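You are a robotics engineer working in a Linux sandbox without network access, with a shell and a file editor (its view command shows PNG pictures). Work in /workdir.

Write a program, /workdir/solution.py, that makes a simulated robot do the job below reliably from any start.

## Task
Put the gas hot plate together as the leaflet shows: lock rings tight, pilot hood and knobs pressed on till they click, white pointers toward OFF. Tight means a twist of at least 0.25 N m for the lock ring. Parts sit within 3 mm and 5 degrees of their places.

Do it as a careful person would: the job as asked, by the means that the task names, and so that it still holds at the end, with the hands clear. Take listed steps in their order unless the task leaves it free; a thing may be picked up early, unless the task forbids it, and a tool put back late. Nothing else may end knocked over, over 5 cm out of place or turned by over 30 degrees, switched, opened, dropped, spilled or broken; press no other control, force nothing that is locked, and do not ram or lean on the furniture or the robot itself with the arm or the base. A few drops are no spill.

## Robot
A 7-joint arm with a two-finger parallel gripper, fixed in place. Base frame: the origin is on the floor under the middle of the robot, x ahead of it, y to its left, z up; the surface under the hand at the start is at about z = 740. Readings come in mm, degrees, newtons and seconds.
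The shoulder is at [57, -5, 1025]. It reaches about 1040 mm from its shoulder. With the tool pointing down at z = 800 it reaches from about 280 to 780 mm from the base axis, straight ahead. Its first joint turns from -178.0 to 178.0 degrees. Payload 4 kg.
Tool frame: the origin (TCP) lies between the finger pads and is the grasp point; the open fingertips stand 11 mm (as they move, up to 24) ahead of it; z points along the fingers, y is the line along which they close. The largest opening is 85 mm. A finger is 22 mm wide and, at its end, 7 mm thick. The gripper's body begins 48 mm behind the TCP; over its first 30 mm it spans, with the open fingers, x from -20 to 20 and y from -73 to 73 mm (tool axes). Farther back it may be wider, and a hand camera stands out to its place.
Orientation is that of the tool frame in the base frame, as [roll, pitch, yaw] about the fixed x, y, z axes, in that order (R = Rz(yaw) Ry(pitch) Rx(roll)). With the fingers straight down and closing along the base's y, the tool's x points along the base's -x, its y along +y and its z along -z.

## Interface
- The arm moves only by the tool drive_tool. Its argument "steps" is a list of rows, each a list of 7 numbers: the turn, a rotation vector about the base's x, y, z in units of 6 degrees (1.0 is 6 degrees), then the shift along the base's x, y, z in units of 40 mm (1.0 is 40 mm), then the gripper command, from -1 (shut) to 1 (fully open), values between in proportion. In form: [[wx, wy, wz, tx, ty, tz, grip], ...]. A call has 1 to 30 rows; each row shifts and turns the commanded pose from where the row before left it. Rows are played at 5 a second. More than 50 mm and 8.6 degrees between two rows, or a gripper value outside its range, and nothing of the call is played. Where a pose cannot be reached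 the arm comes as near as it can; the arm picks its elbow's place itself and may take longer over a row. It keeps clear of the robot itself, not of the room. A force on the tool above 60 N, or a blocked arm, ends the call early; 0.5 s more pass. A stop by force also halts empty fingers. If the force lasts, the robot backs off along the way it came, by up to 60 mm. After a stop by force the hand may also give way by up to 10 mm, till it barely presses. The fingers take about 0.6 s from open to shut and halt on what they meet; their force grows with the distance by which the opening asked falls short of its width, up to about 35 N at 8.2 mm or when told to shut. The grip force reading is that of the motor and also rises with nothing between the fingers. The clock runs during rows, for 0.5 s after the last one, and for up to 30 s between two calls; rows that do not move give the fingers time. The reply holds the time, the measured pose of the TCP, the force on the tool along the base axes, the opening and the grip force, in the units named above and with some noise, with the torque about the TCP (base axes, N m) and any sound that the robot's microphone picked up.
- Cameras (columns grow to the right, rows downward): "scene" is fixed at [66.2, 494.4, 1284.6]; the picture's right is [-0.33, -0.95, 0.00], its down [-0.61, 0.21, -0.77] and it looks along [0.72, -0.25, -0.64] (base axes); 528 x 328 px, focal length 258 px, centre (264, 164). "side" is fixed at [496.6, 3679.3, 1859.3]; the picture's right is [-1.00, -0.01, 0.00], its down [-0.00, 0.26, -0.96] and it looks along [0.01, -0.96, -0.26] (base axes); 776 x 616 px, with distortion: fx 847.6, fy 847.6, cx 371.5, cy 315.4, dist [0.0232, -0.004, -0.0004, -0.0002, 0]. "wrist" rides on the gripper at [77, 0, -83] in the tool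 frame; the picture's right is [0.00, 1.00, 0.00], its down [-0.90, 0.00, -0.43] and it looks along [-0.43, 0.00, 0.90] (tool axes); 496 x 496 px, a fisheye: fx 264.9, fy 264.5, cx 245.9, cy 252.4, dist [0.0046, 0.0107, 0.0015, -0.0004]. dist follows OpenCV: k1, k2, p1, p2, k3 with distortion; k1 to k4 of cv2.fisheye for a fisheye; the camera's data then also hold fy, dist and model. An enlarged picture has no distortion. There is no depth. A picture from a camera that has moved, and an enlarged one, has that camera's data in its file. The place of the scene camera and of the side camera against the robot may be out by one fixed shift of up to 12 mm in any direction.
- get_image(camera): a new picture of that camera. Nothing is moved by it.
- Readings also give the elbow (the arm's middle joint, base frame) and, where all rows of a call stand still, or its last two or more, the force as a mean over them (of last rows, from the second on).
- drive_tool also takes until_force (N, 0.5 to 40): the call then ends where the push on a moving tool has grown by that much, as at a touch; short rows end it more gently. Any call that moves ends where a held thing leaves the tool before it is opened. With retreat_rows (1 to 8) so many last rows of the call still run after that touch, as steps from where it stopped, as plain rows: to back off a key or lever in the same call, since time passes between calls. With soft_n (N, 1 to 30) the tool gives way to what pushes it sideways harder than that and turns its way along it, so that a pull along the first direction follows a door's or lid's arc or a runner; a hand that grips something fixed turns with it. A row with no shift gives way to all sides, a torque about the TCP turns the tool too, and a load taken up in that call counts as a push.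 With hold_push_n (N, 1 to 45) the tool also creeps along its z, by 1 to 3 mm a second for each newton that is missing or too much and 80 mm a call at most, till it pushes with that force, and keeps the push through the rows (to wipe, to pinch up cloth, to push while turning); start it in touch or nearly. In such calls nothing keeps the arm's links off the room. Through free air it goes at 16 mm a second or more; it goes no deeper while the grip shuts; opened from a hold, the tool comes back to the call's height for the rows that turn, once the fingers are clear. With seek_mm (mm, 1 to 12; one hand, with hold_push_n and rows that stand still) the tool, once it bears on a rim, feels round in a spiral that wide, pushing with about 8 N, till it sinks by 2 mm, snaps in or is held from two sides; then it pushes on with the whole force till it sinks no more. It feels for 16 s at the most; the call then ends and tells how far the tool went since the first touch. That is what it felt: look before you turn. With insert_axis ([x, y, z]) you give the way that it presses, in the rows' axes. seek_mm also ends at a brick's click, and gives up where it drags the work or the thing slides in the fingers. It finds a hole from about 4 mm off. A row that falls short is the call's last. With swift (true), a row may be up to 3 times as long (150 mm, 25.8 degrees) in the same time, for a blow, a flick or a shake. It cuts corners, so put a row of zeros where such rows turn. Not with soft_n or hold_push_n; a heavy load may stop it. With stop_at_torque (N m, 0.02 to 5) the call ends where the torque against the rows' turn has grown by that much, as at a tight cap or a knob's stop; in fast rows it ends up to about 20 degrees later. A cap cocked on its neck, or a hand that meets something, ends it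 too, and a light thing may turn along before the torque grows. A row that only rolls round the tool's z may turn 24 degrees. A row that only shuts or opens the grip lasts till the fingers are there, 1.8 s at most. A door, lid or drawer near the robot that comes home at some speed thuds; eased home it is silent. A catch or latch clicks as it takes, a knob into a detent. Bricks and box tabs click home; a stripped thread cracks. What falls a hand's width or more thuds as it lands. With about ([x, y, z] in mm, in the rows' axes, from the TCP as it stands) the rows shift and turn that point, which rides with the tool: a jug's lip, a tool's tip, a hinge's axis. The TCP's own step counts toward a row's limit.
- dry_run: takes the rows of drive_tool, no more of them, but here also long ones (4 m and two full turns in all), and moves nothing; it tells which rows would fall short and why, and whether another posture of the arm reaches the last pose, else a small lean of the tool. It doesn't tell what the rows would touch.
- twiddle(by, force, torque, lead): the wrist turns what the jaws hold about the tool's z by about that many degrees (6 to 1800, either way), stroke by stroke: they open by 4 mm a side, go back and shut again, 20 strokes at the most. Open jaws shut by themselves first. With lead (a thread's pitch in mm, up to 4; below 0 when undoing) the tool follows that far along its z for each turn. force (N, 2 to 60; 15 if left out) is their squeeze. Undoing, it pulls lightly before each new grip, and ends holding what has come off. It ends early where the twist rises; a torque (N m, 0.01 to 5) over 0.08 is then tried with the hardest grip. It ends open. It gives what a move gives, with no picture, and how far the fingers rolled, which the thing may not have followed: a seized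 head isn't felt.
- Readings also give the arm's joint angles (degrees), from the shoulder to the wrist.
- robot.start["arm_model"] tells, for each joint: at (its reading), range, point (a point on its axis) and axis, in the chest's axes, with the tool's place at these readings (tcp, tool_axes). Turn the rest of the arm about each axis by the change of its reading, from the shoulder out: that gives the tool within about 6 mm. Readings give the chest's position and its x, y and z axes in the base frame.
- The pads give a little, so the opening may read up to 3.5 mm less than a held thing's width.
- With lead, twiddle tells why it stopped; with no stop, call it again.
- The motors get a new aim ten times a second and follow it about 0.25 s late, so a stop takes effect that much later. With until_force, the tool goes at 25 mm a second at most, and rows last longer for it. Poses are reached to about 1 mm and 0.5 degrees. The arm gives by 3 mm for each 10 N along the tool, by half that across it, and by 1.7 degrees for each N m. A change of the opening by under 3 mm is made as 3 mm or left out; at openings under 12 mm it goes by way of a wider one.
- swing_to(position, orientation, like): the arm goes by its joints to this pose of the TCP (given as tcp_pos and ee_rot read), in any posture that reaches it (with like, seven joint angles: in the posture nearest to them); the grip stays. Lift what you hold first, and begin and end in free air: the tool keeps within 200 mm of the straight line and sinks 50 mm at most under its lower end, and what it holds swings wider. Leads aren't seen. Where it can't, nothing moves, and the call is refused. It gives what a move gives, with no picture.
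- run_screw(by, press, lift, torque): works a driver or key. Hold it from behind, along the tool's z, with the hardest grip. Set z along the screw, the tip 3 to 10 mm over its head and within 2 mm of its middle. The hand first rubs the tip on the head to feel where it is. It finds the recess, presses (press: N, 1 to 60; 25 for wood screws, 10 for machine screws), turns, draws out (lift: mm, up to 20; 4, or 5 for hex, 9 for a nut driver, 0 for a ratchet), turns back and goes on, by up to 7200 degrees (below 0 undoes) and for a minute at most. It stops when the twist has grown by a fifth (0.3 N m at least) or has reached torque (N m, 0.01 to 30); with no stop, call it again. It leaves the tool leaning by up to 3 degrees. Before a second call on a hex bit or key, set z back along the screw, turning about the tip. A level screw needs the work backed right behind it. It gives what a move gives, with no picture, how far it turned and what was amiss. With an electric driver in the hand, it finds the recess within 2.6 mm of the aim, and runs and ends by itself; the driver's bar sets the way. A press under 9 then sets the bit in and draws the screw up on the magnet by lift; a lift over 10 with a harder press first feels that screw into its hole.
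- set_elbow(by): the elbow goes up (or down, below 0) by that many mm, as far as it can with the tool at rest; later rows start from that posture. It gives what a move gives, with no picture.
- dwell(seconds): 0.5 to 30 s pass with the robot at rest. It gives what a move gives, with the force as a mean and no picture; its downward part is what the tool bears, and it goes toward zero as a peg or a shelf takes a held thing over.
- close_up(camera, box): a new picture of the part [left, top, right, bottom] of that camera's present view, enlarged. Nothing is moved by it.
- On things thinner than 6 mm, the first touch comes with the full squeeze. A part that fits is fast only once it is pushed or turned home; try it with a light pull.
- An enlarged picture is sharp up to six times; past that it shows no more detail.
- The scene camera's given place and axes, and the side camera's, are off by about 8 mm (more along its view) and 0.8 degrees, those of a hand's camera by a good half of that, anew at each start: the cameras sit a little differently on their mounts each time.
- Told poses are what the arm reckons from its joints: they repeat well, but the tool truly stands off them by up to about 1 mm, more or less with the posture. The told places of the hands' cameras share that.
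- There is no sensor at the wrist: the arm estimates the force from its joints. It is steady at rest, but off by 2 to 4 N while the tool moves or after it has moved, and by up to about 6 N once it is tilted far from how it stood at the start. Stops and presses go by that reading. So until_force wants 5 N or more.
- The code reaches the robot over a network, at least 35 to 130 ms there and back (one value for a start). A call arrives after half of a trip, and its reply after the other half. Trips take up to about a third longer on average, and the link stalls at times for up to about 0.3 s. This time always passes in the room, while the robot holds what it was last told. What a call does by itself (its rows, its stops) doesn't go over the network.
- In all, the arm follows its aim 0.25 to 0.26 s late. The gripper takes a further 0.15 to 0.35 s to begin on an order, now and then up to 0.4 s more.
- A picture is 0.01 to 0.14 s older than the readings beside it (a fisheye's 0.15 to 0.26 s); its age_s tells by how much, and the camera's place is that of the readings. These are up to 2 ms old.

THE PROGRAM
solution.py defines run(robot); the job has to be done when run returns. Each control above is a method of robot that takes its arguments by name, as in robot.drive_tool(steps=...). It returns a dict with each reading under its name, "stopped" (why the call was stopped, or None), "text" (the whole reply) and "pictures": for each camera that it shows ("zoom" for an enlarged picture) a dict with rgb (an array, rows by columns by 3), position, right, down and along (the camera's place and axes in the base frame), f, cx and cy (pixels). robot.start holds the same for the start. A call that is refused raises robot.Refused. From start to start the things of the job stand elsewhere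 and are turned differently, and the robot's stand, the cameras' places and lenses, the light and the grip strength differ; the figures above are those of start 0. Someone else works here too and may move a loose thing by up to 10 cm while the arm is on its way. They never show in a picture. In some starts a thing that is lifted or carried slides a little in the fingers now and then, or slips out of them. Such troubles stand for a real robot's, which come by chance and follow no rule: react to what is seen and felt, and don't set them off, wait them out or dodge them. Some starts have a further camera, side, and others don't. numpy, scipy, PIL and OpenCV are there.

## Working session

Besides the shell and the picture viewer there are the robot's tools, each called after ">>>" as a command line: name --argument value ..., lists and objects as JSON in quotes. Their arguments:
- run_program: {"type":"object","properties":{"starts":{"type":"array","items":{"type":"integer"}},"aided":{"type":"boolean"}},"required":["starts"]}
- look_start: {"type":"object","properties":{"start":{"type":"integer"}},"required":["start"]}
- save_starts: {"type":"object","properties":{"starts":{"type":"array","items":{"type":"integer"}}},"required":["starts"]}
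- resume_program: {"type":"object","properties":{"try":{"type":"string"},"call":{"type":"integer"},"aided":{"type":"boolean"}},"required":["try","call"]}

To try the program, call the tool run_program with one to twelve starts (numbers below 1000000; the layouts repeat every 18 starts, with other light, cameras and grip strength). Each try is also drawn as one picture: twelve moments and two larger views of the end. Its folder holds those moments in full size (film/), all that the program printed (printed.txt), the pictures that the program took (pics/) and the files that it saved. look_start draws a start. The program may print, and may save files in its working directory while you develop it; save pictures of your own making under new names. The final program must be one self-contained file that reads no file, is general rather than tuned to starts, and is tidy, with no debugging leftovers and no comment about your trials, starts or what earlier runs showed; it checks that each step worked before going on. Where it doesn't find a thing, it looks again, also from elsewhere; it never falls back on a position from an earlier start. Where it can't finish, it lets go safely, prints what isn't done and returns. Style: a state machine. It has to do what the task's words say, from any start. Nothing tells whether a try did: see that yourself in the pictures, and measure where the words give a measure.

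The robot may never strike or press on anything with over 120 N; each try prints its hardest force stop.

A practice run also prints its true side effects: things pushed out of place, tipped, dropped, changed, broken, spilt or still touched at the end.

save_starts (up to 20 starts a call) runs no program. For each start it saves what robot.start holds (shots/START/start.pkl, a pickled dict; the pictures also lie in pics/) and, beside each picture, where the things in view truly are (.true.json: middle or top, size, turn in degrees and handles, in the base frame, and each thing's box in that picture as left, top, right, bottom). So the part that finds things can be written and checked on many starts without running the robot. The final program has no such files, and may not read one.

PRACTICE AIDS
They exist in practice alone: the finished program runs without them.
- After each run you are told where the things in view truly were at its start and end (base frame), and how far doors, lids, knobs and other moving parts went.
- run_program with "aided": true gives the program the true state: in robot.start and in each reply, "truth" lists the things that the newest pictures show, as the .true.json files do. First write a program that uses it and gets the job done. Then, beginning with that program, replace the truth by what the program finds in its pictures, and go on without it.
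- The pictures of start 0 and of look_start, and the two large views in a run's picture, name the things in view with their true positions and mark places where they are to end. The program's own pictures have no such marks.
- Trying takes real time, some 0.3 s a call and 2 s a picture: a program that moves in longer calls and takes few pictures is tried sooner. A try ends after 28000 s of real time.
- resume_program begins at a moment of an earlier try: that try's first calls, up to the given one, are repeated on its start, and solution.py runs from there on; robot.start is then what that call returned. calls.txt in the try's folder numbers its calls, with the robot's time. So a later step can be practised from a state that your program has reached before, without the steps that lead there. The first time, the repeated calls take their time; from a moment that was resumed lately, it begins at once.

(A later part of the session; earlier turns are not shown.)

>>> run_program --starts '[19,27,31,22]' --aided true

```text
start 19: the program ran to its end; ended at 2426 s after 1259 calls; force stops 0; side effects: none; picture: runs/019_start19/film.png
truly, at the start (base frame, mm): gas hot plate middle [602.0, -4.0, 786.0], turned -90.0 degrees; drip bowl middle [398.0, 301.0, 748.0], turned 89.0 degrees; large burner head middle [419.0, -180.0, 752.0], turned -96.0 degrees; large burner cap middle [519.0, 257.0, 747.0], turned -52.0 degrees; pan grate middle [673.0, 319.0, 771.0], turned 23.0 degrees; drip bowl middle [481.0, -289.0, 748.0], turned -91.0 degrees; small burner head middle [429.0, 417.0, 752.0], turned 1.0 degrees; small burner cap middle [419.0, -8.0, 747.0], turned -147.0 degrees; pan grate middle [677.0, -329.0, 771.0], turned -165.0 degrees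; lock ring middle [475.0, 488.0, 746.0], turned 114.0 degrees; gas knob middle [573.0, 472.0, 753.0], turned -64.0 degrees; lock ring middle [430.0, -440.0, 746.0], turned -44.0 degrees; gas knob middle [624.0, -491.0, 753.0], turned -151.0 degrees; pilot hood middle [400.0, -71.0, 749.0], turned 96.0 degrees
truly, at the end (base frame, mm): gas hot plate middle [602.0, -4.0, 786.0], turned -90.0 degrees; drip bowl middle [620.0, -95.0, 818.0], turned 65.0 degrees; large burner head middle [621.0, 89.0, 832.0], turned 157.0 degrees; large burner cap middle [621.0, 89.0, 844.0], turned -175.0 degrees; pan grate middle [621.0, -95.0, 833.0], turned 0.0 degrees; drip bowl middle [621.0, 88.0, 818.0], turned -13.0 degrees; small burner head middle [621.0, -96.0, 832.0], turned 102.0 degrees; small burner cap middle [621.0, -95.0, 844.0], turned -155.0 degrees; pan grate middle [621.0, 88.0, 833.0], turned 180.0 degrees; lock ring middle [621.0, 88.0, 819.0], turned 36.0 degrees; gas knob middle [509.0, 88.0, 827.0], turned -91.0 degrees; lock ring middle [620.0, -96.0, 819.0], turned -30.0 degrees; gas knob middle [508.0, -96.0, 827.0], turned -90.0 degrees; pilot hood middle [620.0, -4.0, 825.0], turned -91.0 degrees
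SEAT: the part has slipped from the fingers
SEAT: the part has slipped from the fingers
SEAT: the part has slipped from the fingers
PICK: the drip bowl does not sit well in the fingers
The drip bowl does not show on its place.
PICK: the drip bowl does not sit well in the fingers
SEAT: the ring is the wrong way up for its thread
SEAT: the part has slipped from the fingers
SEAT: the part has slipped from the fingers
SEAT: the part has slipped from the fingers
SEAT: the part has slipped from the fingers
PICK: stopped in row 8: the arm was blocked (upper arm on something outside); the commanded pose is now the measured one
SET_ASIDE: stopped in row 14: the held thing left the tool; the commanded pose is now the measured one
SET_ASIDE: stopped in row 1: the held thing left the tool; the commanded pose is now the measured one
SEAT: the part has slipped from the fingers
SEAT: the part has slipped from the fingers
SEAT: the part has slipped from the fingers
SEAT: the part has slipped from the fingers
SEAT: the part has slipped from the fingers
The hot plate is put together.

start 27: the program ran to its end; ended at 2271 s after 1145 calls; force stops 0; side effects: none; picture: runs/019_start27/film.png
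truly, at the start (base frame, mm): gas hot plate middle [715.0, 115.0, 786.0], turned -96.0 degrees; drip bowl middle [652.0, 457.0, 748.0], turned -84.0 degrees; large burner head middle [490.0, -323.0, 752.0], turned 132.0 degrees; large burner cap middle [505.0, 158.0, 747.0], turned 41.0 degrees; pan grate middle [863.0, 490.0, 771.0], turned 82.0 degrees; drip bowl middle [539.0, -156.0, 748.0], turned -89.0 degrees; small burner head middle [500.0, 282.0, 752.0], turned -146.0 degrees; small burner cap middle [509.0, 28.0, 747.0], turned 95.0 degrees; pan grate middle [794.0, -265.0, 771.0], turned -176.0 degrees; lock ring middle [542.0, 510.0, 746.0], turned 81.0 degrees; gas knob middle [553.0, 609.0, 753.0], turned -5.0 degrees; lock ring middle [671.0, -397.0, 746.0], turned -170.0 degrees; gas knob middle [632.0, -311.0, 753.0], turned -104.0 degrees; pilot hood middle [713.0, -111.0, 749.0], turned -2.0 degrees
truly, at the end (base frame, mm): gas hot plate middle [715.0, 115.0, 786.0], turned -96.0 degrees; drip bowl middle [743.0, 205.0, 818.0], turned -178.0 degrees; large burner head middle [743.0, 205.0, 832.0], turned -81.0 degrees; large burner cap middle [743.0, 205.0, 844.0], turned 148.0 degrees; pan grate middle [744.0, 204.0, 833.0], turned 83.0 degrees; drip bowl middle [723.0, 22.0, 818.0], turned -47.0 degrees; small burner head middle [723.0, 22.0, 832.0], turned 63.0 degrees; small burner cap middle [723.0, 22.0, 844.0], turned -57.0 degrees; pan grate middle [723.0, 21.0, 833.0], turned 173.0 degrees; lock ring middle [743.0, 204.0, 819.0], turned -119.0 degrees; gas knob middle [632.0, 217.0, 827.0], turned -97.0 degrees; lock ring middle [723.0, 22.0, 819.0], turned 39.0 degrees; gas knob middle [611.0, 34.0, 827.0], turned -97.0 degrees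; pilot hood middle [733.0, 113.0, 825.0], turned -8.0 degrees
SEAT: the part has slipped from the fingers
SEAT: the part has slipped from the fingers
SEAT: the part has slipped from the fingers
SEAT: the ring is the wrong way up for its thread
SEAT: the part has slipped from the fingers
SEAT: the part has slipped from the fingers
SEAT: the part has slipped from the fingers
SEAT: the part has slipped from the fingers
SEAT: the part has slipped from the fingers
SEAT: the part has slipped from the fingers
SEAT: the part has slipped from the fingers
SEAT: the part has slipped from the fingers
SEAT: the part has slipped from the fingers
The hot plate is put together.

start 31: the program ran to its end; ended at 2527 s after 1045 calls; force stops 0; side effects: none; picture: runs/019_start31/film.png
truly, at the start (base frame, mm): gas hot plate middle [614.0, 312.0, 786.0], turned -51.0 degrees; drip bowl middle [295.0, 411.0, 748.0], turned -52.0 degrees; large burner head middle [541.0, 60.0, 752.0], turned -21.0 degrees; large burner cap middle [423.0, 197.0, 747.0], turned 103.0 degrees; pan grate middle [422.0, 607.0, 771.0], turned 124.0 degrees; drip bowl middle [746.0, 55.0, 748.0], turned -41.0 degrees; small burner head middle [361.0, 289.0, 752.0], turned -93.0 degrees; small burner cap middle [500.0, 141.0, 747.0], turned -16.0 degrees; pan grate middle [901.0, 173.0, 771.0], turned 122.0 degrees; lock ring middle [271.0, 644.0, 746.0], turned 132.0 degrees; gas knob middle [236.0, 523.0, 753.0], turned -167.0 degrees; lock ring middle [991.0, -39.0, 746.0], turned 83.0 degrees; gas knob middle [654.0, -41.0, 753.0], turned -106.0 degrees; pilot hood middle [277.0, 287.0, 749.0], turned -115.0 degrees
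truly, at the end (base frame, mm): gas hot plate middle [614.0, 312.0, 786.0], turned -51.0 degrees; drip bowl middle [570.0, 395.0, 818.0], turned -152.0 degrees; large burner head middle [570.0, 394.0, 832.0], turned 38.0 degrees; large burner cap middle [571.0, 394.0, 844.0], turned 49.0 degrees; pan grate middle [570.0, 394.0, 833.0], turned 39.0 degrees; drip bowl middle [687.0, 252.0, 818.0], turned -29.0 degrees; small burner head middle [686.0, 252.0, 832.0], turned -165.0 degrees; small burner cap middle [686.0, 252.0, 844.0], turned -9.0 degrees; pan grate middle [688.0, 252.0, 833.0], turned 129.0 degrees; lock ring middle [570.0, 394.0, 819.0], turned 70.0 degrees; gas knob middle [483.0, 324.0, 827.0], turned -51.0 degrees; lock ring middle [687.0, 252.0, 819.0], turned 44.0 degrees; gas knob middle [610.0, 65.0, 758.0], turned 50.0 degrees; pilot hood middle [628.0, 323.0, 825.0], turned -174.0 degrees
SEAT: the part has slipped from the fingers
SEAT: the part has slipped from the fingers
SEAT: the part has slipped from the fingers
SEAT: the ring is the wrong way up for its thread
SEAT: the part has slipped from the fingers
SEAT: the part has slipped from the fingers
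SEAT: the part has slipped from the fingers
PICK: the small burner head is not where it was
PICK: the small burner head is not where it was
PICK: the small burner head is not where it was
SEAT: the part has slipped from the fingers
SEAT: the part has slipped from the fingers
SEAT: the part has slipped from the fingers
SEAT: the part has slipped from the fingers
SEAT: the part has slipped from the fingers
SEAT: the part has slipped from the fingers
LOCATE: the gas knob lies where the hand cannot take it
LOCATE: the gas knob lies where the hand cannot take it
LOCATE: the gas knob lies where the hand cannot take it
LOCATE: the gas knob lies where the hand cannot take it
LOCATE: the gas knob lies where the hand cannot take it
LOCATE: the gas knob lies where the hand cannot take it
LOCATE: the gas knob lies where the hand cannot take it
LOCATE: the gas knob lies where the hand cannot take it
LOCATE: the gas knob lies where the hand cannot take it
The hot plate is put together.

start 22: the program ran to its end; ended at 1970 s after 1004 calls; force stops 0; side effects: none; picture: runs/019_start22/film.png
truly, at the start (base frame, mm): gas hot plate middle [741.0, -15.0, 786.0], turned 86.0 degrees; drip bowl middle [519.0, 281.0, 748.0], turned -85.0 degrees; large burner head middle [538.0, -116.0, 752.0], turned -64.0 degrees; large burner cap middle [497.0, 91.0, 747.0], turned -8.0 degrees; pan grate middle [766.0, 365.0, 771.0], turned -53.0 degrees; drip bowl middle [541.0, -286.0, 748.0], turned -89.0 degrees; small burner head middle [482.0, 163.0, 752.0], turned -83.0 degrees; small burner cap middle [514.0, -30.0, 747.0], turned -22.0 degrees; pan grate middle [755.0, -394.0, 771.0], turned 56.0 degrees; lock ring middle [614.0, 399.0, 746.0], turned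 -162.0 degrees; gas knob middle [495.0, 433.0, 753.0], turned 87.0 degrees; lock ring middle [546.0, -483.0, 746.0], turned 19.0 degrees; gas knob middle [536.0, -411.0, 753.0], turned 166.0 degrees; pilot hood middle [474.0, -193.0, 749.0], turned 52.0 degrees
truly, at the end (base frame, mm): gas hot plate middle [741.0, -15.0, 786.0], turned 86.0 degrees; drip bowl middle [730.0, 78.0, 818.0], turned -113.0 degrees; large burner head middle [716.0, -106.0, 832.0], turned 71.0 degrees; large burner cap middle [717.0, -107.0, 844.0], turned -55.0 degrees; pan grate middle [729.0, 78.0, 833.0], turned -94.0 degrees; drip bowl middle [716.0, -106.0, 818.0], turned -74.0 degrees; small burner head middle [730.0, 78.0, 832.0], turned -81.0 degrees; small burner cap middle [731.0, 78.0, 844.0], turned 158.0 degrees; pan grate middle [716.0, -106.0, 833.0], turned 86.0 degrees; lock ring middle [729.0, 78.0, 819.0], turned 161.0 degrees; gas knob middle [841.0, 70.0, 827.0], turned 86.0 degrees; lock ring middle [716.0, -106.0, 819.0], turned 13.0 degrees; gas knob middle [828.0, -114.0, 827.0], turned 86.0 degrees; pilot hood middle [723.0, -14.0, 825.0], turned 13.0 degrees
SEAT: the part has slipped from the fingers
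SEAT: the part has slipped from the fingers
SEAT: the part has slipped from the fingers
SEAT: the ring is the wrong way up for its thread
SEAT: the part has slipped from the fingers
PICK: stopped in row 6: the held thing left the tool; the commanded pose is now the measured one
SEAT: the part has slipped from the fingers
SEAT: the part has slipped from the fingers
SEAT: the part has slipped from the fingers
SEAT: the part has slipped from the fingers
SEAT: the part has slipped from the fingers
SEAT: the part has slipped from the fingers
SEAT: the part has slipped from the fingers
SEAT: the part has slipped from the fingers
The hot plate is put together.
```

```bash
cd /workdir && ls && wc -l src/*.py && python3 dev/dsumm.py 019 330 | head -150
```

```text
__pycache__
dev
pics
runs
shots
solution.py
src
start0
  214 src/a_geom.py
  191 src/b_parts.py
  228 src/c_vision.py
   93 src/d_plate.py
  211 src/e_find.py
  234 src/f_arm.py
  316 src/g_plan.py
  504 src/h_job.py
 1991 total
== 019_start19 ['FINISH  #1257 t=2422.1']
   HOOD [p26 s0.82 t90/90 f808 e1] FIT0:19 -> CHECK pilot hood
   BOWL [p42 s0.88 t0/0 f740 e1] FIT0:0 -> CHECK drip bowl
   BOWL [p80 s0.88 t14/15 f807 e1] FIT0:0 !oes_not_sit_well_in_fingers [p86 s0.89 t0/0 f740 e1] FIT0:0 -> CHECK drip bowl
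   AT [p111 s0.91 t0/0 f740 e1] A65:32 [p116 s0.10 t0/180 f740 e9] [p118 s0.92 t0/180 f740 e1] FIT0:0 !wrong_way_up_for_its_thread [p125 s0.98 t0/180 f740 e1] A65:29 [p131 s0.80 t0/0 f740 e1] FIT0:0 -> CHECK lock ring
   RING [p148 s0.87 t0/0 f740 e2] FIT0:0 -> CHECK lock ring
   HEAD [p164 s0.90 t180/180 f740 e1] A65:32 [p170 s0.80 t1/0 f740 e1] FIT0:0 -> CHECK large burner head
   HEAD [p186 s0.90 t43/42 f730 e1] FIT0:14 -> CHECK small burner head
   CAP [p202 s0.77 t180/180 f740 e2] A65:28 !ed_pose_is_now_measured_one [p206 s0.85 t180/180 f740 e2] A65:32 !ed_pose_is_now_measured_one SEEK [p214 s0.86 t180/180 f740 e2] A65:34 !ed_pose_is_now_measured_one SEEK [p222 s0.60 t177/180 f740 e2] A65:26 [p228 s0.91 t1/0 f740 e1] FIT0:0 -> CHECK large burner cap
   CAP [p244 s0.72 t2/0 f740 e1] FIT0:0 -> CHECK small burner cap
   GRATE [p260 s0.86 t0/0 f810 e1] FIT0:0 -> CHECK pan grate
   GRATE [p277 s0.89 t0/0 f740 e1] FIT0:0 -> CHECK pan grate
   KNOB [p293 s0.80 t1/0 f740 e2] A0:4 [p299 s0.82 t0/0 f740 e2] FIT0:0 -> CHECK gas knob
   KNOB [p316 s0.70 t1/0 f740 e1] FIT0:0 -> CHECK gas knob
== 019_start22 ['FINISH  #1002 t=1965.0']
   HOOD [p20 s0.75 t89/90 f808 e2] A90:2 [p26 s0.75 t90/90 f738 e1] FIT0:16 -> CHECK pilot hood
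   BOWL [p42 s0.88 t0/0 f740 e0] FIT0:0 -> CHECK drip bowl
   BOWL [p59 s0.91 t0/0 f740 e0] FIT0:0 -> CHECK drip bowl
   AT [p67 s0.87 t0/0 f740 e1] A65:31 [p72 s0.87 t0/180 f740 e1] FIT0:0 !wrong_way_up_for_its_thread [p79 s0.95 t0/180 f740 e1] A65:29 [p85 s0.75 t0/0 f740 e0] FIT0:0 -> CHECK lock ring
   RING [p102 s0.95 t0/0 f740 e1] FIT0:0 -> CHECK lock ring
   HEAD [p125 s0.82 t180/180 f740 e1] A75:22 [p131 s0.96 t35/35 f730 e1] FIT0:2 -> CHECK large burner head
   HEAD [p147 s0.94 t0/0 f740 e1] FIT0:0 -> CHECK small burner head
   CAP [p163 s0.76 t28/28 f809 e2] FIT0:2 -> CHECK large burner cap
   CAP [p179 s0.75 t180/180 f740 e1] A65:40 [p185 s0.93 t1/0 f740 e2] FIT0:0 -> CHECK small burner cap
   GRATE [p201 s0.84 t0/0 f740 e1] FIT0:0 -> CHECK pan grate
   GRATE [p218 s0.85 t0/0 f740 e1] FIT0:1 -> CHECK pan grate
   KNOB [p234 s0.77 t0/0 f740 e1] FIT0:8 -> CHECK gas knob
   KNOB [p251 s0.82 t0/0 f740 e1] FIT0:5 -> CHECK gas knob
== 019_start27 ['FINISH  #1143 t=2266.8']
   HOOD [p33 s0.70 t90/90 f738 e1] A90:5 [p39 s0.74 t90/90 f738 e1] FIT0:14 -> CHECK pilot hood
   BOWL [p56 s0.88 t0/0 f740 e1] FIT0:1 -> CHECK drip bowl
   BOWL [p73 s0.94 t0/0 f740 e1] FIT0:0 -> CHECK drip bowl
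   AT [p81 s0.91 t0/0 f740 e1] A65:28 [p86 s0.94 t0/180 f740 e0] FIT0:1 !wrong_way_up_for_its_thread [p93 s0.90 t1/180 f740 e0] A65:33 [p99 s0.97 t0/0 f740 e1] FIT0:1 -> CHECK lock ring
   RING [p116 s0.86 t28/28 f808 e1] FIT0:3 -> CHECK lock ring
   HEAD [p132 s0.88 t35/35 f727 e1] FIT0:2 -> CHECK large burner head
   HEAD [p148 s0.79 t42/42 f725 e1] [p152 s0.82 t42/42 f725 e1] FIT0:17 -> CHECK small burner head
   CAP [p168 s0.69 t30/29 f808 e1] FIT0:3 -> CHECK large burner cap
   CAP [p184 s0.85 t180/180 f740 e1] A75:22 [p190 s0.88 t0/0 f740 e1] FIT0:0 -> CHECK small burner cap
   GRATE [p210 s0.91 t0/0 f740 e1] FIT0:3 -> CHECK pan grate
   GRATE [p227 s0.88 t0/0 f740 e1] FIT0:2 -> CHECK pan grate
   KNOB [p243 s0.87 t0/0 f810 e1] FIT0:1 -> CHECK gas knob
   KNOB [p260 s0.64 t180/180 f740 e1] A90:26 [p266 s0.61 t83/84 f733 e0] A0:17 [p272 s0.80 t0/0 f740 e1] FIT0:3 -> CHECK gas knob
== 019_start31 ['FINISH  #1043 t=2522.3']
   HOOD [p25 s0.88 t0/0 f810 e1] FIT0:0 -> CHECK pilot hood
   BOWL [p41 s0.54 t62/60 f725 e0] FIT0:6 -> CHECK drip bowl
   BOWL [p58 s0.87 t0/0 f740 e1] FIT0:0 -> CHECK drip bowl
   AT [p66 s0.92 t0/0 f740 e1] A65:29 [p71 s0.92 t0/180 f740 e1] FIT0:0 !wrong_way_up_for_its_thread [p78 s0.70 t0/180 f740 e0] A65:30 [p84 s0.87 t0/0 f740 e0] FIT0:0 -> CHECK lock ring
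   RING [p101 s0.89 t0/0 f810 e1] FIT0:0 -> CHECK lock ring
   HEAD [p117 s0.85 t36/35 f794 e1] FIT0:2 -> CHECK large burner head
   HEAD [p133 s0.77 t178/180 f740 e1] A75:27 !er_head_is_not_where_it_was [p138 s0.75 t178/180 f740 e1] A75:26 !er_head_is_not_where_it_was [p143 s0.80 t177/180 f740 e1] A75:32 !er_head_is_not_where_it_was [p148 s0.68 t178/180 f740 e1] A75:32 [p154 s0.90 t42/42 f728 e0] FIT0:3 -> CHECK small burner head
   CAP [p170 s0.86 t21/21 f799 e2] FIT0:1 -> CHECK large burner cap
   CAP [p186 s0.56 t26/27 f803 e1] FIT0:3 -> CHECK small burner cap
   GRATE [p202 s0.82 t30/30 f739 e1] FIT0:3 -> CHECK pan grate
   GRATE [p219 s0.88 t0/0 f810 e0] FIT0:0 -> CHECK pan grate
   KNOB [p235 s0.74 t2/0 f740 e1] FIT0:2 -> CHECK gas knob
   KNOB [p252 s0.79 t90/90 f737 e0] !s_where_hand_cannot_take_it [p255 s0.79 t90/90 f737 e0] !s_where_hand_cannot_take_it [p258 s0.78 t90/90 f737 e1] !s_where_hand_cannot_take_it [p261 s0.76 t90/90 f737 e0] !s_where_hand_cannot_take_it [p264 s0.72 t90/90 f737 e1] !s_where_hand_cannot_take_it [p267 s0.80 t90/90 f737 e0] !s_where_han -> GIVEUP gas knob
```

```bash
cd /workdir && cat src/h_job.py
```

```text
# ---------------------------------------------------------------- the job

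TABLE = 740.0                 # as the task tells it; the plate's top is then felt
HOVER = 45.0
TOUCH = 8.0                   # N
RING_PITCH = 1.5
THREAD_START = 2.5            # a ring that sinks nearer than this to its seat has not met the thread
MOST_TROUBLES, MOST_SURVEYS, MOST_STATES = 24, 6, 260
PECKS = [rot_z(137.5 * count)[:, 0] * 0.55 * np.sqrt(count) for count in range(20)]


class State(Enum):
    FIND_PLATE = auto()
    CALIBRATE = auto()
    SURVEY = auto()
    CHOOSE = auto()
    LOCATE = auto()
    PICK = auto()
    TOW = auto()
    SET_ASIDE = auto()
    SEAT = auto()
    PRESS = auto()
    TIGHTEN = auto()
    CHECK = auto()
    RECOVER = auto()
    SEEK = auto()
    FINISH = auto()


class Job:
    """The state machine: each state is the method of its name, and returns the next state."""

    def __init__(self, robot):
        self.arm = Arm(robot)
        self.reach = self.arm.reach
        self.steps = leaflet_steps()
        self.rough_plate = self.scene = self.planner = None
        self.part = self.plan = None
        self.target = None        # the pose that the present step's part is to end in
        self.part_look = self.plate_look = None   # the aims and pictures that show what a slip has changed
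        self.suspects = []        # where a lost part may be
        self.disturbed = set()    # kinds of which one may lie in any way
        self.fastenings = 0       # tries that are left to make the part fast
        self.fast = False
        self.surveys = 0

    def run(self):
        state, troubles = State.FIND_PLATE, 0
        for _ in range(MOST_STATES):
            if state is State.FINISH or troubles >= MOST_TROUBLES:
                break
            try:
                state = getattr(self, state.name.lower())()
            except (Trouble, ValueError) as trouble:
                print(f"{state.name}: {trouble}")
                state, troubles = State.RECOVER, troubles + 1
        self.finish()

    @property
    def step(self):
        return self.steps[0]

    # ------------------------------------------------------------ ways and looks

    def within_reach(self, tool):
        return self.reach.drawn_in(tool, 4 if self.arm.hold is None else 20)

    def travel(self, goal):
        """Up, across and down to a pose."""
        arm = self.arm
        load = np.empty((0, 3)) if arm.hold is None else arm.hold @ self.part.kind.skin
        way = self.planner.crossing(arm.polar, goal, max(arm.asked, arm.opening), load)
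        if length(way[0].p - arm.aim.p) > 10:
            arm.move(way[0])
        arm.follow(way, 22 if len(load) else 32)
        if length(goal.p - arm.aim.p) > 0.1:
            arm.move(goal)

    def rise(self, height=HOVER, way=UP):
        if self.arm.aim.p[2] < TABLE + 260:
            self.arm.follow([self.within_reach(self.arm.aim.shifted(far * way)) for far in (6, height)], 12)

    def withdraw(self):
        """Takes the hand up and back toward the robot, into the plain posture."""
        azimuth = self.reach.azimuth(self.scene.plate.p)
        goal = Pose(self.reach.point(azimuth, 420, self.scene.table + 280), tool_axes(azimuth))
        if self.arm.contorted:
            self.rise(goal.p[2] - self.arm.aim.p[2])
            self.arm.swing(goal)
        else:
            self.travel(goal)

    def overlook(self, point, distance, unlike=None):
        """Goes, with open jaws, where the camera looks down on the point; if a view is given, from another side."""
        arm, azimuth, tools = self.arm, self.reach.azimuth(point), []
        for swing, lean, roll in product((0, -50, 50), range(10, 65, 5), (0, -40, 40)):
            tool = arm.aimed_at(point, distance, tool_axes(azimuth + swing, lean) @ rot_z(roll))
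            sight = np.array([point, tool @ arm.mount.p])
            if (not crossed(PLATE.solids, *self.scene.plate.local(sight)[:, None])[0]
                    and (unlike is None or angle_between(sight[1] - point, unlike.camera.p - point) > 30)):
                tools.append(tool)
        _, best = self.planner.easiest(tools, OPEN)
        if best is None:
            raise Trouble("there is no pose to look from")
        arm.asked = OPEN
        self.travel(tools[best])

    def scan(self):
        """Takes in a new picture of the loose parts; returns it with the aim from which it was taken."""
        view = self.arm.look()
        self.scene.update(view, list(dict.fromkeys(step.kind for step in self.steps)))
        return self.arm.aim, view

    def overview(self):
        self.overlook(self.scene.body.pose @ [0, -20, 0], 270)
        if self.arm.contorted:
            self.arm.swing(self.arm.aim)
        return self.scan()

    def close_view(self, *things, margin=9.0):
        view = self.arm.zoom(np.vstack([thing.skin[::5] for thing in things]), margin)
        return view.behind([self.scene.body, *self.scene.fitted])

    def held(self):
        return Thing(self.part.kind, self.arm.tool @ self.arm.hold)

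    def refit_hold(self, view):
        """Measures how the part sits in the fingers; where that has changed much, chooses its target anew."""
        arm, plan, expected = self.arm, self.plan, self.held().pose
        fit = fit_held(view, self.part.kind, arm.hold)
        hold, target = arm.tool.inverse() @ fit.pose, plan.target
        if length(fit.pose.turn_to(expected)) > 6 or length(fit.pose.p - expected.p) > 4:
            _, target = self.planner.putting(hold, plan.grip.width + SPARE, plan.targets)
        if fit.support > 0.5:
            arm.hold = hold
        if fit.support <= 0.5 or target is None:
            self.planner.failed.append(self.part.pose @ plan.hold.inverse())
            raise Trouble(f"the {self.part.kind.name} does not sit well in the fingers")
        plan.target = target

    def let_go(self):
        self.part.pose = self.held().pose
        self.arm.hold = None
        self.arm.grip(self.arm.opening + SPARE)

    def leave(self):
        self.let_go()
        self.scene.loose.append(self.part)
        self.rise(HOVER, -self.arm.aim.R[:, 2] if self.plan.purpose is Purpose.TOW else UP)

    def put_down(self, depth):
        """Lowers the part till it touches, and leaves it there."""
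        self.arm.feel(self.arm.aim.shifted(-depth * UP), 2, 5)
        self.leave()

    def seated(self, pose, slack=0.0):
        """Whether this is the pose of the present step's part on its place, or up to `slack` above it."""
        step, plate = self.step, self.scene.plate
        turn = 0 if step.turns is ALL_ROUND else abs(wrap(pose.yaw - plate.yaw, 360 / len(step.turns)))
        offset = plate.local(pose @ step.kind.middle) - step.place - step.seat * UP - step.kind.middle
        return length(offset - np.clip(offset[2], 0, slack) * UP) < 3 and max(pose.tilt, turn) < 5

    def complete_step(self, look):
        self.scene.fitted.append(Thing(self.steps.pop(0).kind, self.target))
        self.plate_look, self.fastenings, self.fast = look, 0, False
        return State.CHOOSE

    # ------------------------------------------------------------ finding things

    def find_plate(self):
        start = self.reach.azimuth(self.arm.tool.p) / 2
        for radius, azimuth in product((500, 570), sorted(range(-90, 91, 30), key=lambda a: abs(a - start))):
            self.arm.swing(Pose(self.reach.point(azimuth, radius, TABLE + 290), tool_axes(azimuth, 15)))
            self.rough_plate = find_plate(self.arm.look(), TABLE + PLATE_HEIGHT)
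            if self.rough_plate:
                return State.CALIBRATE
        print("The hot plate was not found.")
        return State.FINISH

    def calibrate(self):
        """Measures the camera's mount and the plate's pose from several sides, and feels the plate's top."""
        arm, azimuth, views = self.arm, self.reach.azimuth(self.rough_plate.p), []
        for roll, lean, distance in (-120, 0, 215), (-60, 15, 240), (0, 0, 200), (60, 15, 240), (120, 0, 215):
            arm.arc(arm.aimed_at(self.rough_plate.p, distance, tool_axes(azimuth, lean) @ rot_z(roll)))
            views.append(arm.look())
        _, plate = calibrate(views, self.rough_plate, arm.mount, 0.05)
        arm.asked = 20
        touch = Pose(plate.p + rot_z(azimuth) @ [-45, 0, tip_reach(arm.asked)], tool_axes(azimuth))
        arm.arc(touch.shifted(60 * UP))
        arm.move(touch.shifted(14 * UP))
        if not arm.feel(touch.shifted(-14 * UP), 2, 6):
            raise Trouble("the plate's top was not felt")
        plate.p[2] = arm.tool.p[2] - tip_reach(arm.opening)
        self.rise(60)
        arm.mount, plate = calibrate(views, plate, arm.mount, 1)
        plate = face_plate(views, plate)
        self.scene = Scene(plate, Palette(views, plate), self.reach.shoulder)
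        self.planner = Planner(self.scene, self.reach)
        return State.SURVEY

    def survey(self):
        """Looks over the table till all parts are known; further from elsewhere if the next one is not."""
        scene, needed = self.scene, Counter(step.kind for step in self.steps)
        self.surveys += 1
        scene.mistaken.clear()
        self.plate_look = self.plate_look or self.overview()
        self.arm.asked = OPEN
        for rounds in ([(520, 280, 15, range(-44, 45, 22)), (680, 320, 32, range(44, -45, -22))],
                       [(430, 260, 10, range(-75, 76, 30)), (620, 250, 22, range(77, -78, -22))],
                       [(370, 250, 0, range(-60, 61, 30)), (780, 330, 42, (66, 50, 34, -34, -50, -66))]):
            for radius, height, lean, offsets in rounds:
                for azimuth in self.reach.azimuth(scene.plate.p) + np.array(offsets):
                    pose = Pose(self.reach.point(azimuth, radius, scene.table + height), tool_axes(azimuth, lean))
                    if self.reach.allows(pose, 12) and np.isfinite(self.planner.crowding(pose, OPEN)):
                        self.travel(pose)
                        self.scan()
                    if not needed - Counter(thing.kind for thing in scene.loose if thing.score > 0.68):
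                        return State.CHOOSE
            if scene.of_kind(self.step.kind) and self.surveys < 3:
                break
        return State.CHOOSE

    def choose(self):
        if not self.steps:
            return State.FINISH
        if self.suspects:
            self.part = self.suspects.pop(0)
            return State.LOCATE
        place = self.scene.plate @ self.step.place

        def merit(thing):
            alone = not any(overlap(thing, other) for other in self.scene.loose if other is not thing)
            return (thing.doubt == 0, alone, min(thing.score, 0.75), -flat_distance(thing.middle, place))

        self.part = max(self.scene.of_kind(self.step.kind), key=merit, default=None)
        if self.part:
            return State.LOCATE
        if self.surveys < MOST_SURVEYS:
            return State.SURVEY
        print(f"The {self.step.kind.name} was not found.")
        return State.FINISH

    def make_out(self, part):
        """The fit of a part that the camera looks down on; from two sides if it does not lie as it was laid out."""
        scene, kind = self.scene, part.kind
        if kind not in self.disturbed:
            fit = examine(self.close_view(part), part, scene.table)
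            if fit.support > 0.55:
                return fit
        seat = scene.plate @ (self.step.place + self.step.seat * UP)
        levels = scene.levels(part) + ([seat[2]] if flat_distance(seat, part.middle) < 30 else [])
        first = self.close_view(part, margin=kind.extent / 2 + 10 + part.doubt)
        likely = sorted(likely_poses(first, part, kind.tilts, levels, kind.extent + part.doubt),
                        key=lambda pose: sunk(kind, pose, scene.plate) > 0.9)
        part = Thing(kind, likely[0])
        self.overlook(part.middle, 280 if kind.large else 215, first)
        second = self.close_view(part, margin=kind.extent / 2 + 20)
        return examine_tumbled([first, second], kind, likely, levels, scene.plate)

    def locate(self):
        """Looks at the part and its neighbours from close by, and plans how to take it."""
        scene, kind = self.scene, self.part.kind
        self.overlook(self.part.middle, 260 if kind.large else 215)
        self.part_look = self.scan()
        sighting = next((thing for thing in scene.of_kind(kind)
                         if flat_distance(thing.middle, self.part.middle) < 45), None)
        if sighting is None and kind not in self.disturbed:
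            return State.CHOOSE
        fit = self.make_out(sighting or self.part)
        if sighting:
            scene.loose.remove(sighting)
        if fit.support < 0.42:
            scene.mistaken += [sighting] if sighting else []
            return State.CHOOSE
        if kind is RING and self.part.pose.tilt > 150 and fit.pose.tilt < 30:
            fit.pose = RING.turned_over(fit.pose)
        self.part, self.suspects = Thing(kind, fit.pose), []
        if kind is self.step.kind and self.seated(fit.pose, self.step.slack * self.step.needs_fastening):
            self.target = Pose(scene.plate @ (self.step.place + self.step.seat * UP), rot_z(fit.pose.yaw))
            self.fastenings = 3
            return self.fastening() if self.step.needs_fastening else self.complete_step(self.overview())
        scene.enter(self.part)
        step = next(step for step in self.steps if step.kind is kind)
        self.plan = self.planner.plan(self.part, step, step is self.step)
        if self.plan:
            return State.PICK
        self.part = scene.blocker(self.part)
        if self.part is None:
            raise Trouble(f"the {kind.name} lies where the hand cannot take it")
        return State.LOCATE

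    def seek(self):
        """Finds where a part has got to, by what has changed since it was taken."""
        scene, kind = self.scene, self.part.kind
        self.disturbed.add(kind)
        self.rise(60)
        self.fastenings, self.arm.asked = 0, OPEN
        found = [Thing(kind, self.part.pose, 0.3, 12)]
        for aim, before in self.part_look, self.plate_look:
            self.travel(aim)
            _, now = self.scan()
            found += [scene.suspect(now, pixel, kind, score)
                      for pixel, score in arrivals(before, now, kind, scene.palette, scene.table + 35)]
            found = [thing for thing in found if not scene.gone(now, thing)]
        self.suspects = distinct(found, lambda thing: thing.score)[:4]
        return State.CHOOSE

    # ------------------------------------------------------------ moving a part

    def confirm(self, reach):
        """Checks that the part still lies where it was seen, and measures it anew."""
        fit = refit([self.close_view(self.part)], self.part, reach)
        if fit.support < 0.33 or flat_distance(fit.pose.p, self.part.pose.p) > 1.5 * reach:
            self.planner.failed.append(self.part.pose @ self.plan.hold.inverse())
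            raise Trouble(f"the {self.part.kind.name} is not where it was")
        self.part.pose = fit.pose

    def reach_in(self, goal, way):
        """Brings the open fingers around a part; what they touch twice is in their way."""
        if self.arm.feel(goal, 4, TOUCH):
            self.arm.move(self.arm.aim.shifted(5 * way))
            if self.arm.feel(goal, 2, TOUCH):
                self.planner.failed.append(goal)
                raise Trouble("the fingers met something")

    def pick(self):
        arm, part, plan = self.arm, self.part, self.plan
        arm.asked = plan.grip.width + SPARE
        self.travel(self.within_reach((part.pose @ plan.hold.inverse()).shifted(60 * plan.approach)))
        self.confirm(3)
        tool = part.pose @ plan.hold.inverse()
        arm.move(self.within_reach(tool.shifted(30 * plan.approach)))
        self.reach_in(tool, plan.approach)
        self.confirm(2)
        arm.grip(0)
        if not max(1.0, plan.grip.width - 4.5) < arm.opening < plan.grip.width + 3.5:
            self.planner.failed.append(tool)
            raise Trouble(f"the jaws closed to {arm.opening:.0f} mm")
        arm.hold = plan.hold
        self.scene.loose.remove(part)
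        if plan.purpose is Purpose.TOW:
            return State.TOW
        self.rise(HOVER, plan.approach)
        self.refit_hold(self.close_view(self.held()))
        return State.SEAT if plan.purpose is Purpose.FIT else State.SET_ASIDE

    def tow(self):
        self.arm.feel(self.plan.target @ self.arm.hold.inverse(), 5, 2 * TOUCH)
        self.leave()
        return State.LOCATE

    def set_aside(self):
        tool = self.plan.target @ self.arm.hold.inverse()
        self.travel(self.within_reach(tool.shifted(HOVER * UP)))
        self.arm.move(tool.shifted(15 * UP))
        self.put_down(19)
        return State.LOCATE if self.part.kind is self.step.kind else State.CHOOSE

    def align(self):
        """From above the socket, measures both it and the held part; returns the part's pose when seated."""
        arm, step, plan = self.arm, self.step, self.plan
        socket = Thing(step.socket, self.scene.plate @ Pose(step.place))

        def hidden(tool):
            return (crossed(step.kind.solids, (tool @ arm.hold).local(socket.skin), arm.hold.local(arm.mount.p))
                    | hand_hides(tool.local(socket.skin), arm.mount.p, arm.opening)).sum()

        self.travel(min((self.within_reach((plan.target @ arm.hold.inverse()).shifted(shift))
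                         for shift in grid((0, -14, 14), (0, -14, 14), step.entry + 26)), key=hidden))
        view = self.close_view(self.held(), socket)
        self.refit_hold(view)
        fit = refit([view.behind([self.held()])], socket, 1.5, 0)
        return plan.target.shifted((fit.pose.p - socket.pose.p) * [1, 1, 0]) if fit.support > 0.4 else plan.target

    def seat(self):
        """Lowers the part onto its socket; where it bears on a rim, tries again a little to the side."""
        arm, step = self.arm, self.step
        arm.heard = ""
        for count, offset in enumerate(PECKS):
            if count % 5 == 0:
                self.target = self.align()
            tool = (self.target @ arm.hold.inverse()).shifted(offset)
            arm.settle(tool.shifted((step.entry + 3.5) * UP))
            arm.feel(tool.shifted(-3 * UP), 2, TOUCH)
            height = self.held().pose.p[2] - self.target.p[2]
            if step.kind is RING and height < THREAD_START:
                arm.hold, self.part.pose = RING.turned_over(arm.hold), RING.turned_over(self.part.pose)
                raise Trouble("the ring is the wrong way up for its thread")
            if height < step.slack:
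                break
            arm.move(arm.aim.shifted((tool.p[2] + step.entry + 3 - arm.aim.p[2]) * UP), 8)
        else:
            raise Trouble(f"the {step.kind.name} does not go onto its place")
        if step.clicks:
            arm.push(26)
        self.let_go()
        self.fastenings, self.fast = 3, "snap" in arm.heard and step.clicks
        self.rise()
        return self.fastening()

    # ------------------------------------------------------------ making a part fast

    def fastening(self):
        """What comes next for a part that was let go on its socket."""
        self.fastenings -= 1
        if self.fast or not self.step.needs_fastening:
            return State.CHECK
        return State.PRESS if self.step.clicks else State.TIGHTEN

    def press(self):
        """Presses on the part's top with shut fingers."""
        arm, top = self.arm, self.target @ (self.part.kind.top * UP)
        tools = [Pose(top, tool_axes(self.reach.azimuth(top), lean) @ rot_z(roll)) @ Pose(-tip_reach(0) * UP)
                 for lean in range(0, 33, 4) for roll in (0, -45, 45, -90, 90)]
        _, best = self.planner.easiest(tools, 0)
        if best is None:
            raise Trouble("the fitted part is out of reach")
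        arm.asked, arm.heard = 0, ""
        self.travel(self.within_reach(tools[best].shifted(30 * UP)))
        arm.settle(tools[best].shifted(12 * UP))
        if arm.feel(tools[best].shifted(-8 * UP), 2, TOUCH):
            arm.push(38)
        self.fast = "snap" in arm.heard
        self.rise()
        return State.CHECK

    def tighten(self):
        """Screws the ring down with the hand on the post's axis, till the twist rises."""
        arm, target = self.arm, self.target
        tips = np.array([*target.p[:2], max(self.part.pose.p[2] + 1.5, target.p[2] + 2.5)])
        tools = (Pose(tips, tool_axes(self.reach.azimuth(tips), lean)) @ Pose(-tip_reach(2 * RING.radius) * UP)
                 for lean in range(9))
        tool = next((tool for tool in tools if self.reach.allows(tool, 2)), None)
        if tool is None:
            raise Trouble("the post is out of reach")
        arm.asked = 2 * RING.radius + SPARE
        self.travel(self.within_reach(tool.shifted(35 * UP)))
        arm.settle(self.reach.drawn_in(tool.shifted(16 * UP), 0))
        self.reach_in(arm.aim.shifted(tool.p - arm.tool.p), UP)
        arm.heard = ""
        for _ in range(4):
            if arm.call("twiddle", by=720, force=15, torque=0.45 if self.fastenings > 1 else 0.32, lead=RING_PITCH):
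                break
        arm.aim, arm.asked = arm.tool, arm.opening
        self.fast = "rose to the torque" in arm.heard
        if not self.fast:
            self.part.pose = target
            raise Trouble("the ring did not come tight")
        self.rise()
        return State.CHECK

    def check(self):
        """Looks whether the part sits on its place; if it does not show there, it is sought."""
        kind, target = self.step.kind, self.target
        look = self.overview()
        fit = fit_shape([self.close_view(Thing(kind, target))], kind.with_inner_edges(), target,
                        [1.5, 1.5, 2, 3, 3, 4 if kind.symmetry else 0], 3)
        if not (self.fast or (fit.support > 0.25 and self.seated(fit.pose))):
            print(f"The {kind.name} does not show on its place.")
            return State.SEEK
        return self.complete_step(look)

    # ------------------------------------------------------------ after a trouble, and the end

    def recover(self):
        """Gets the hand clear; a part that is still held goes back onto the table."""
        arm = self.arm
        arm.rest()
        if arm.lost_hold:
            arm.hold = None
            return State.SEEK
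        if arm.hold is None:
            arm.grip(arm.opening + SPARE)
            self.rise()
            if self.scene is None:
                return State.FIND_PLATE
            if arm.contorted:
                self.withdraw()
            return self.fastening() if self.fastenings else State.CHOOSE
        self.disturbed.add(self.part.kind)
        if self.plan.purpose in (Purpose.TOW, Purpose.GIVE_BACK):
            self.put_down(250)
            return State.LOCATE
        self.rise(30)
        target = self.planner.free_place(self.held(), arm.hold, arm.opening + SPARE) or self.part.pose
        self.plan = replace(self.plan, target=target, purpose=Purpose.GIVE_BACK)
        return State.SET_ASIDE

    def finish(self):
        """Lets go of what is held, leaves the hand high and drawn back, and tells how the job stands."""
        try:
            if self.arm.hold is not None:
                self.put_down(250)
            self.rise(20)
            if self.scene:
                self.withdraw()
        except Trouble as trouble:
            print(f"FINISH: {trouble}")
        print("Not done: " + ", ".join(step.kind.name for step in self.steps) if self.steps
              else "The hot plate is put together.")


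def run(robot):
    Job(robot).run()
```

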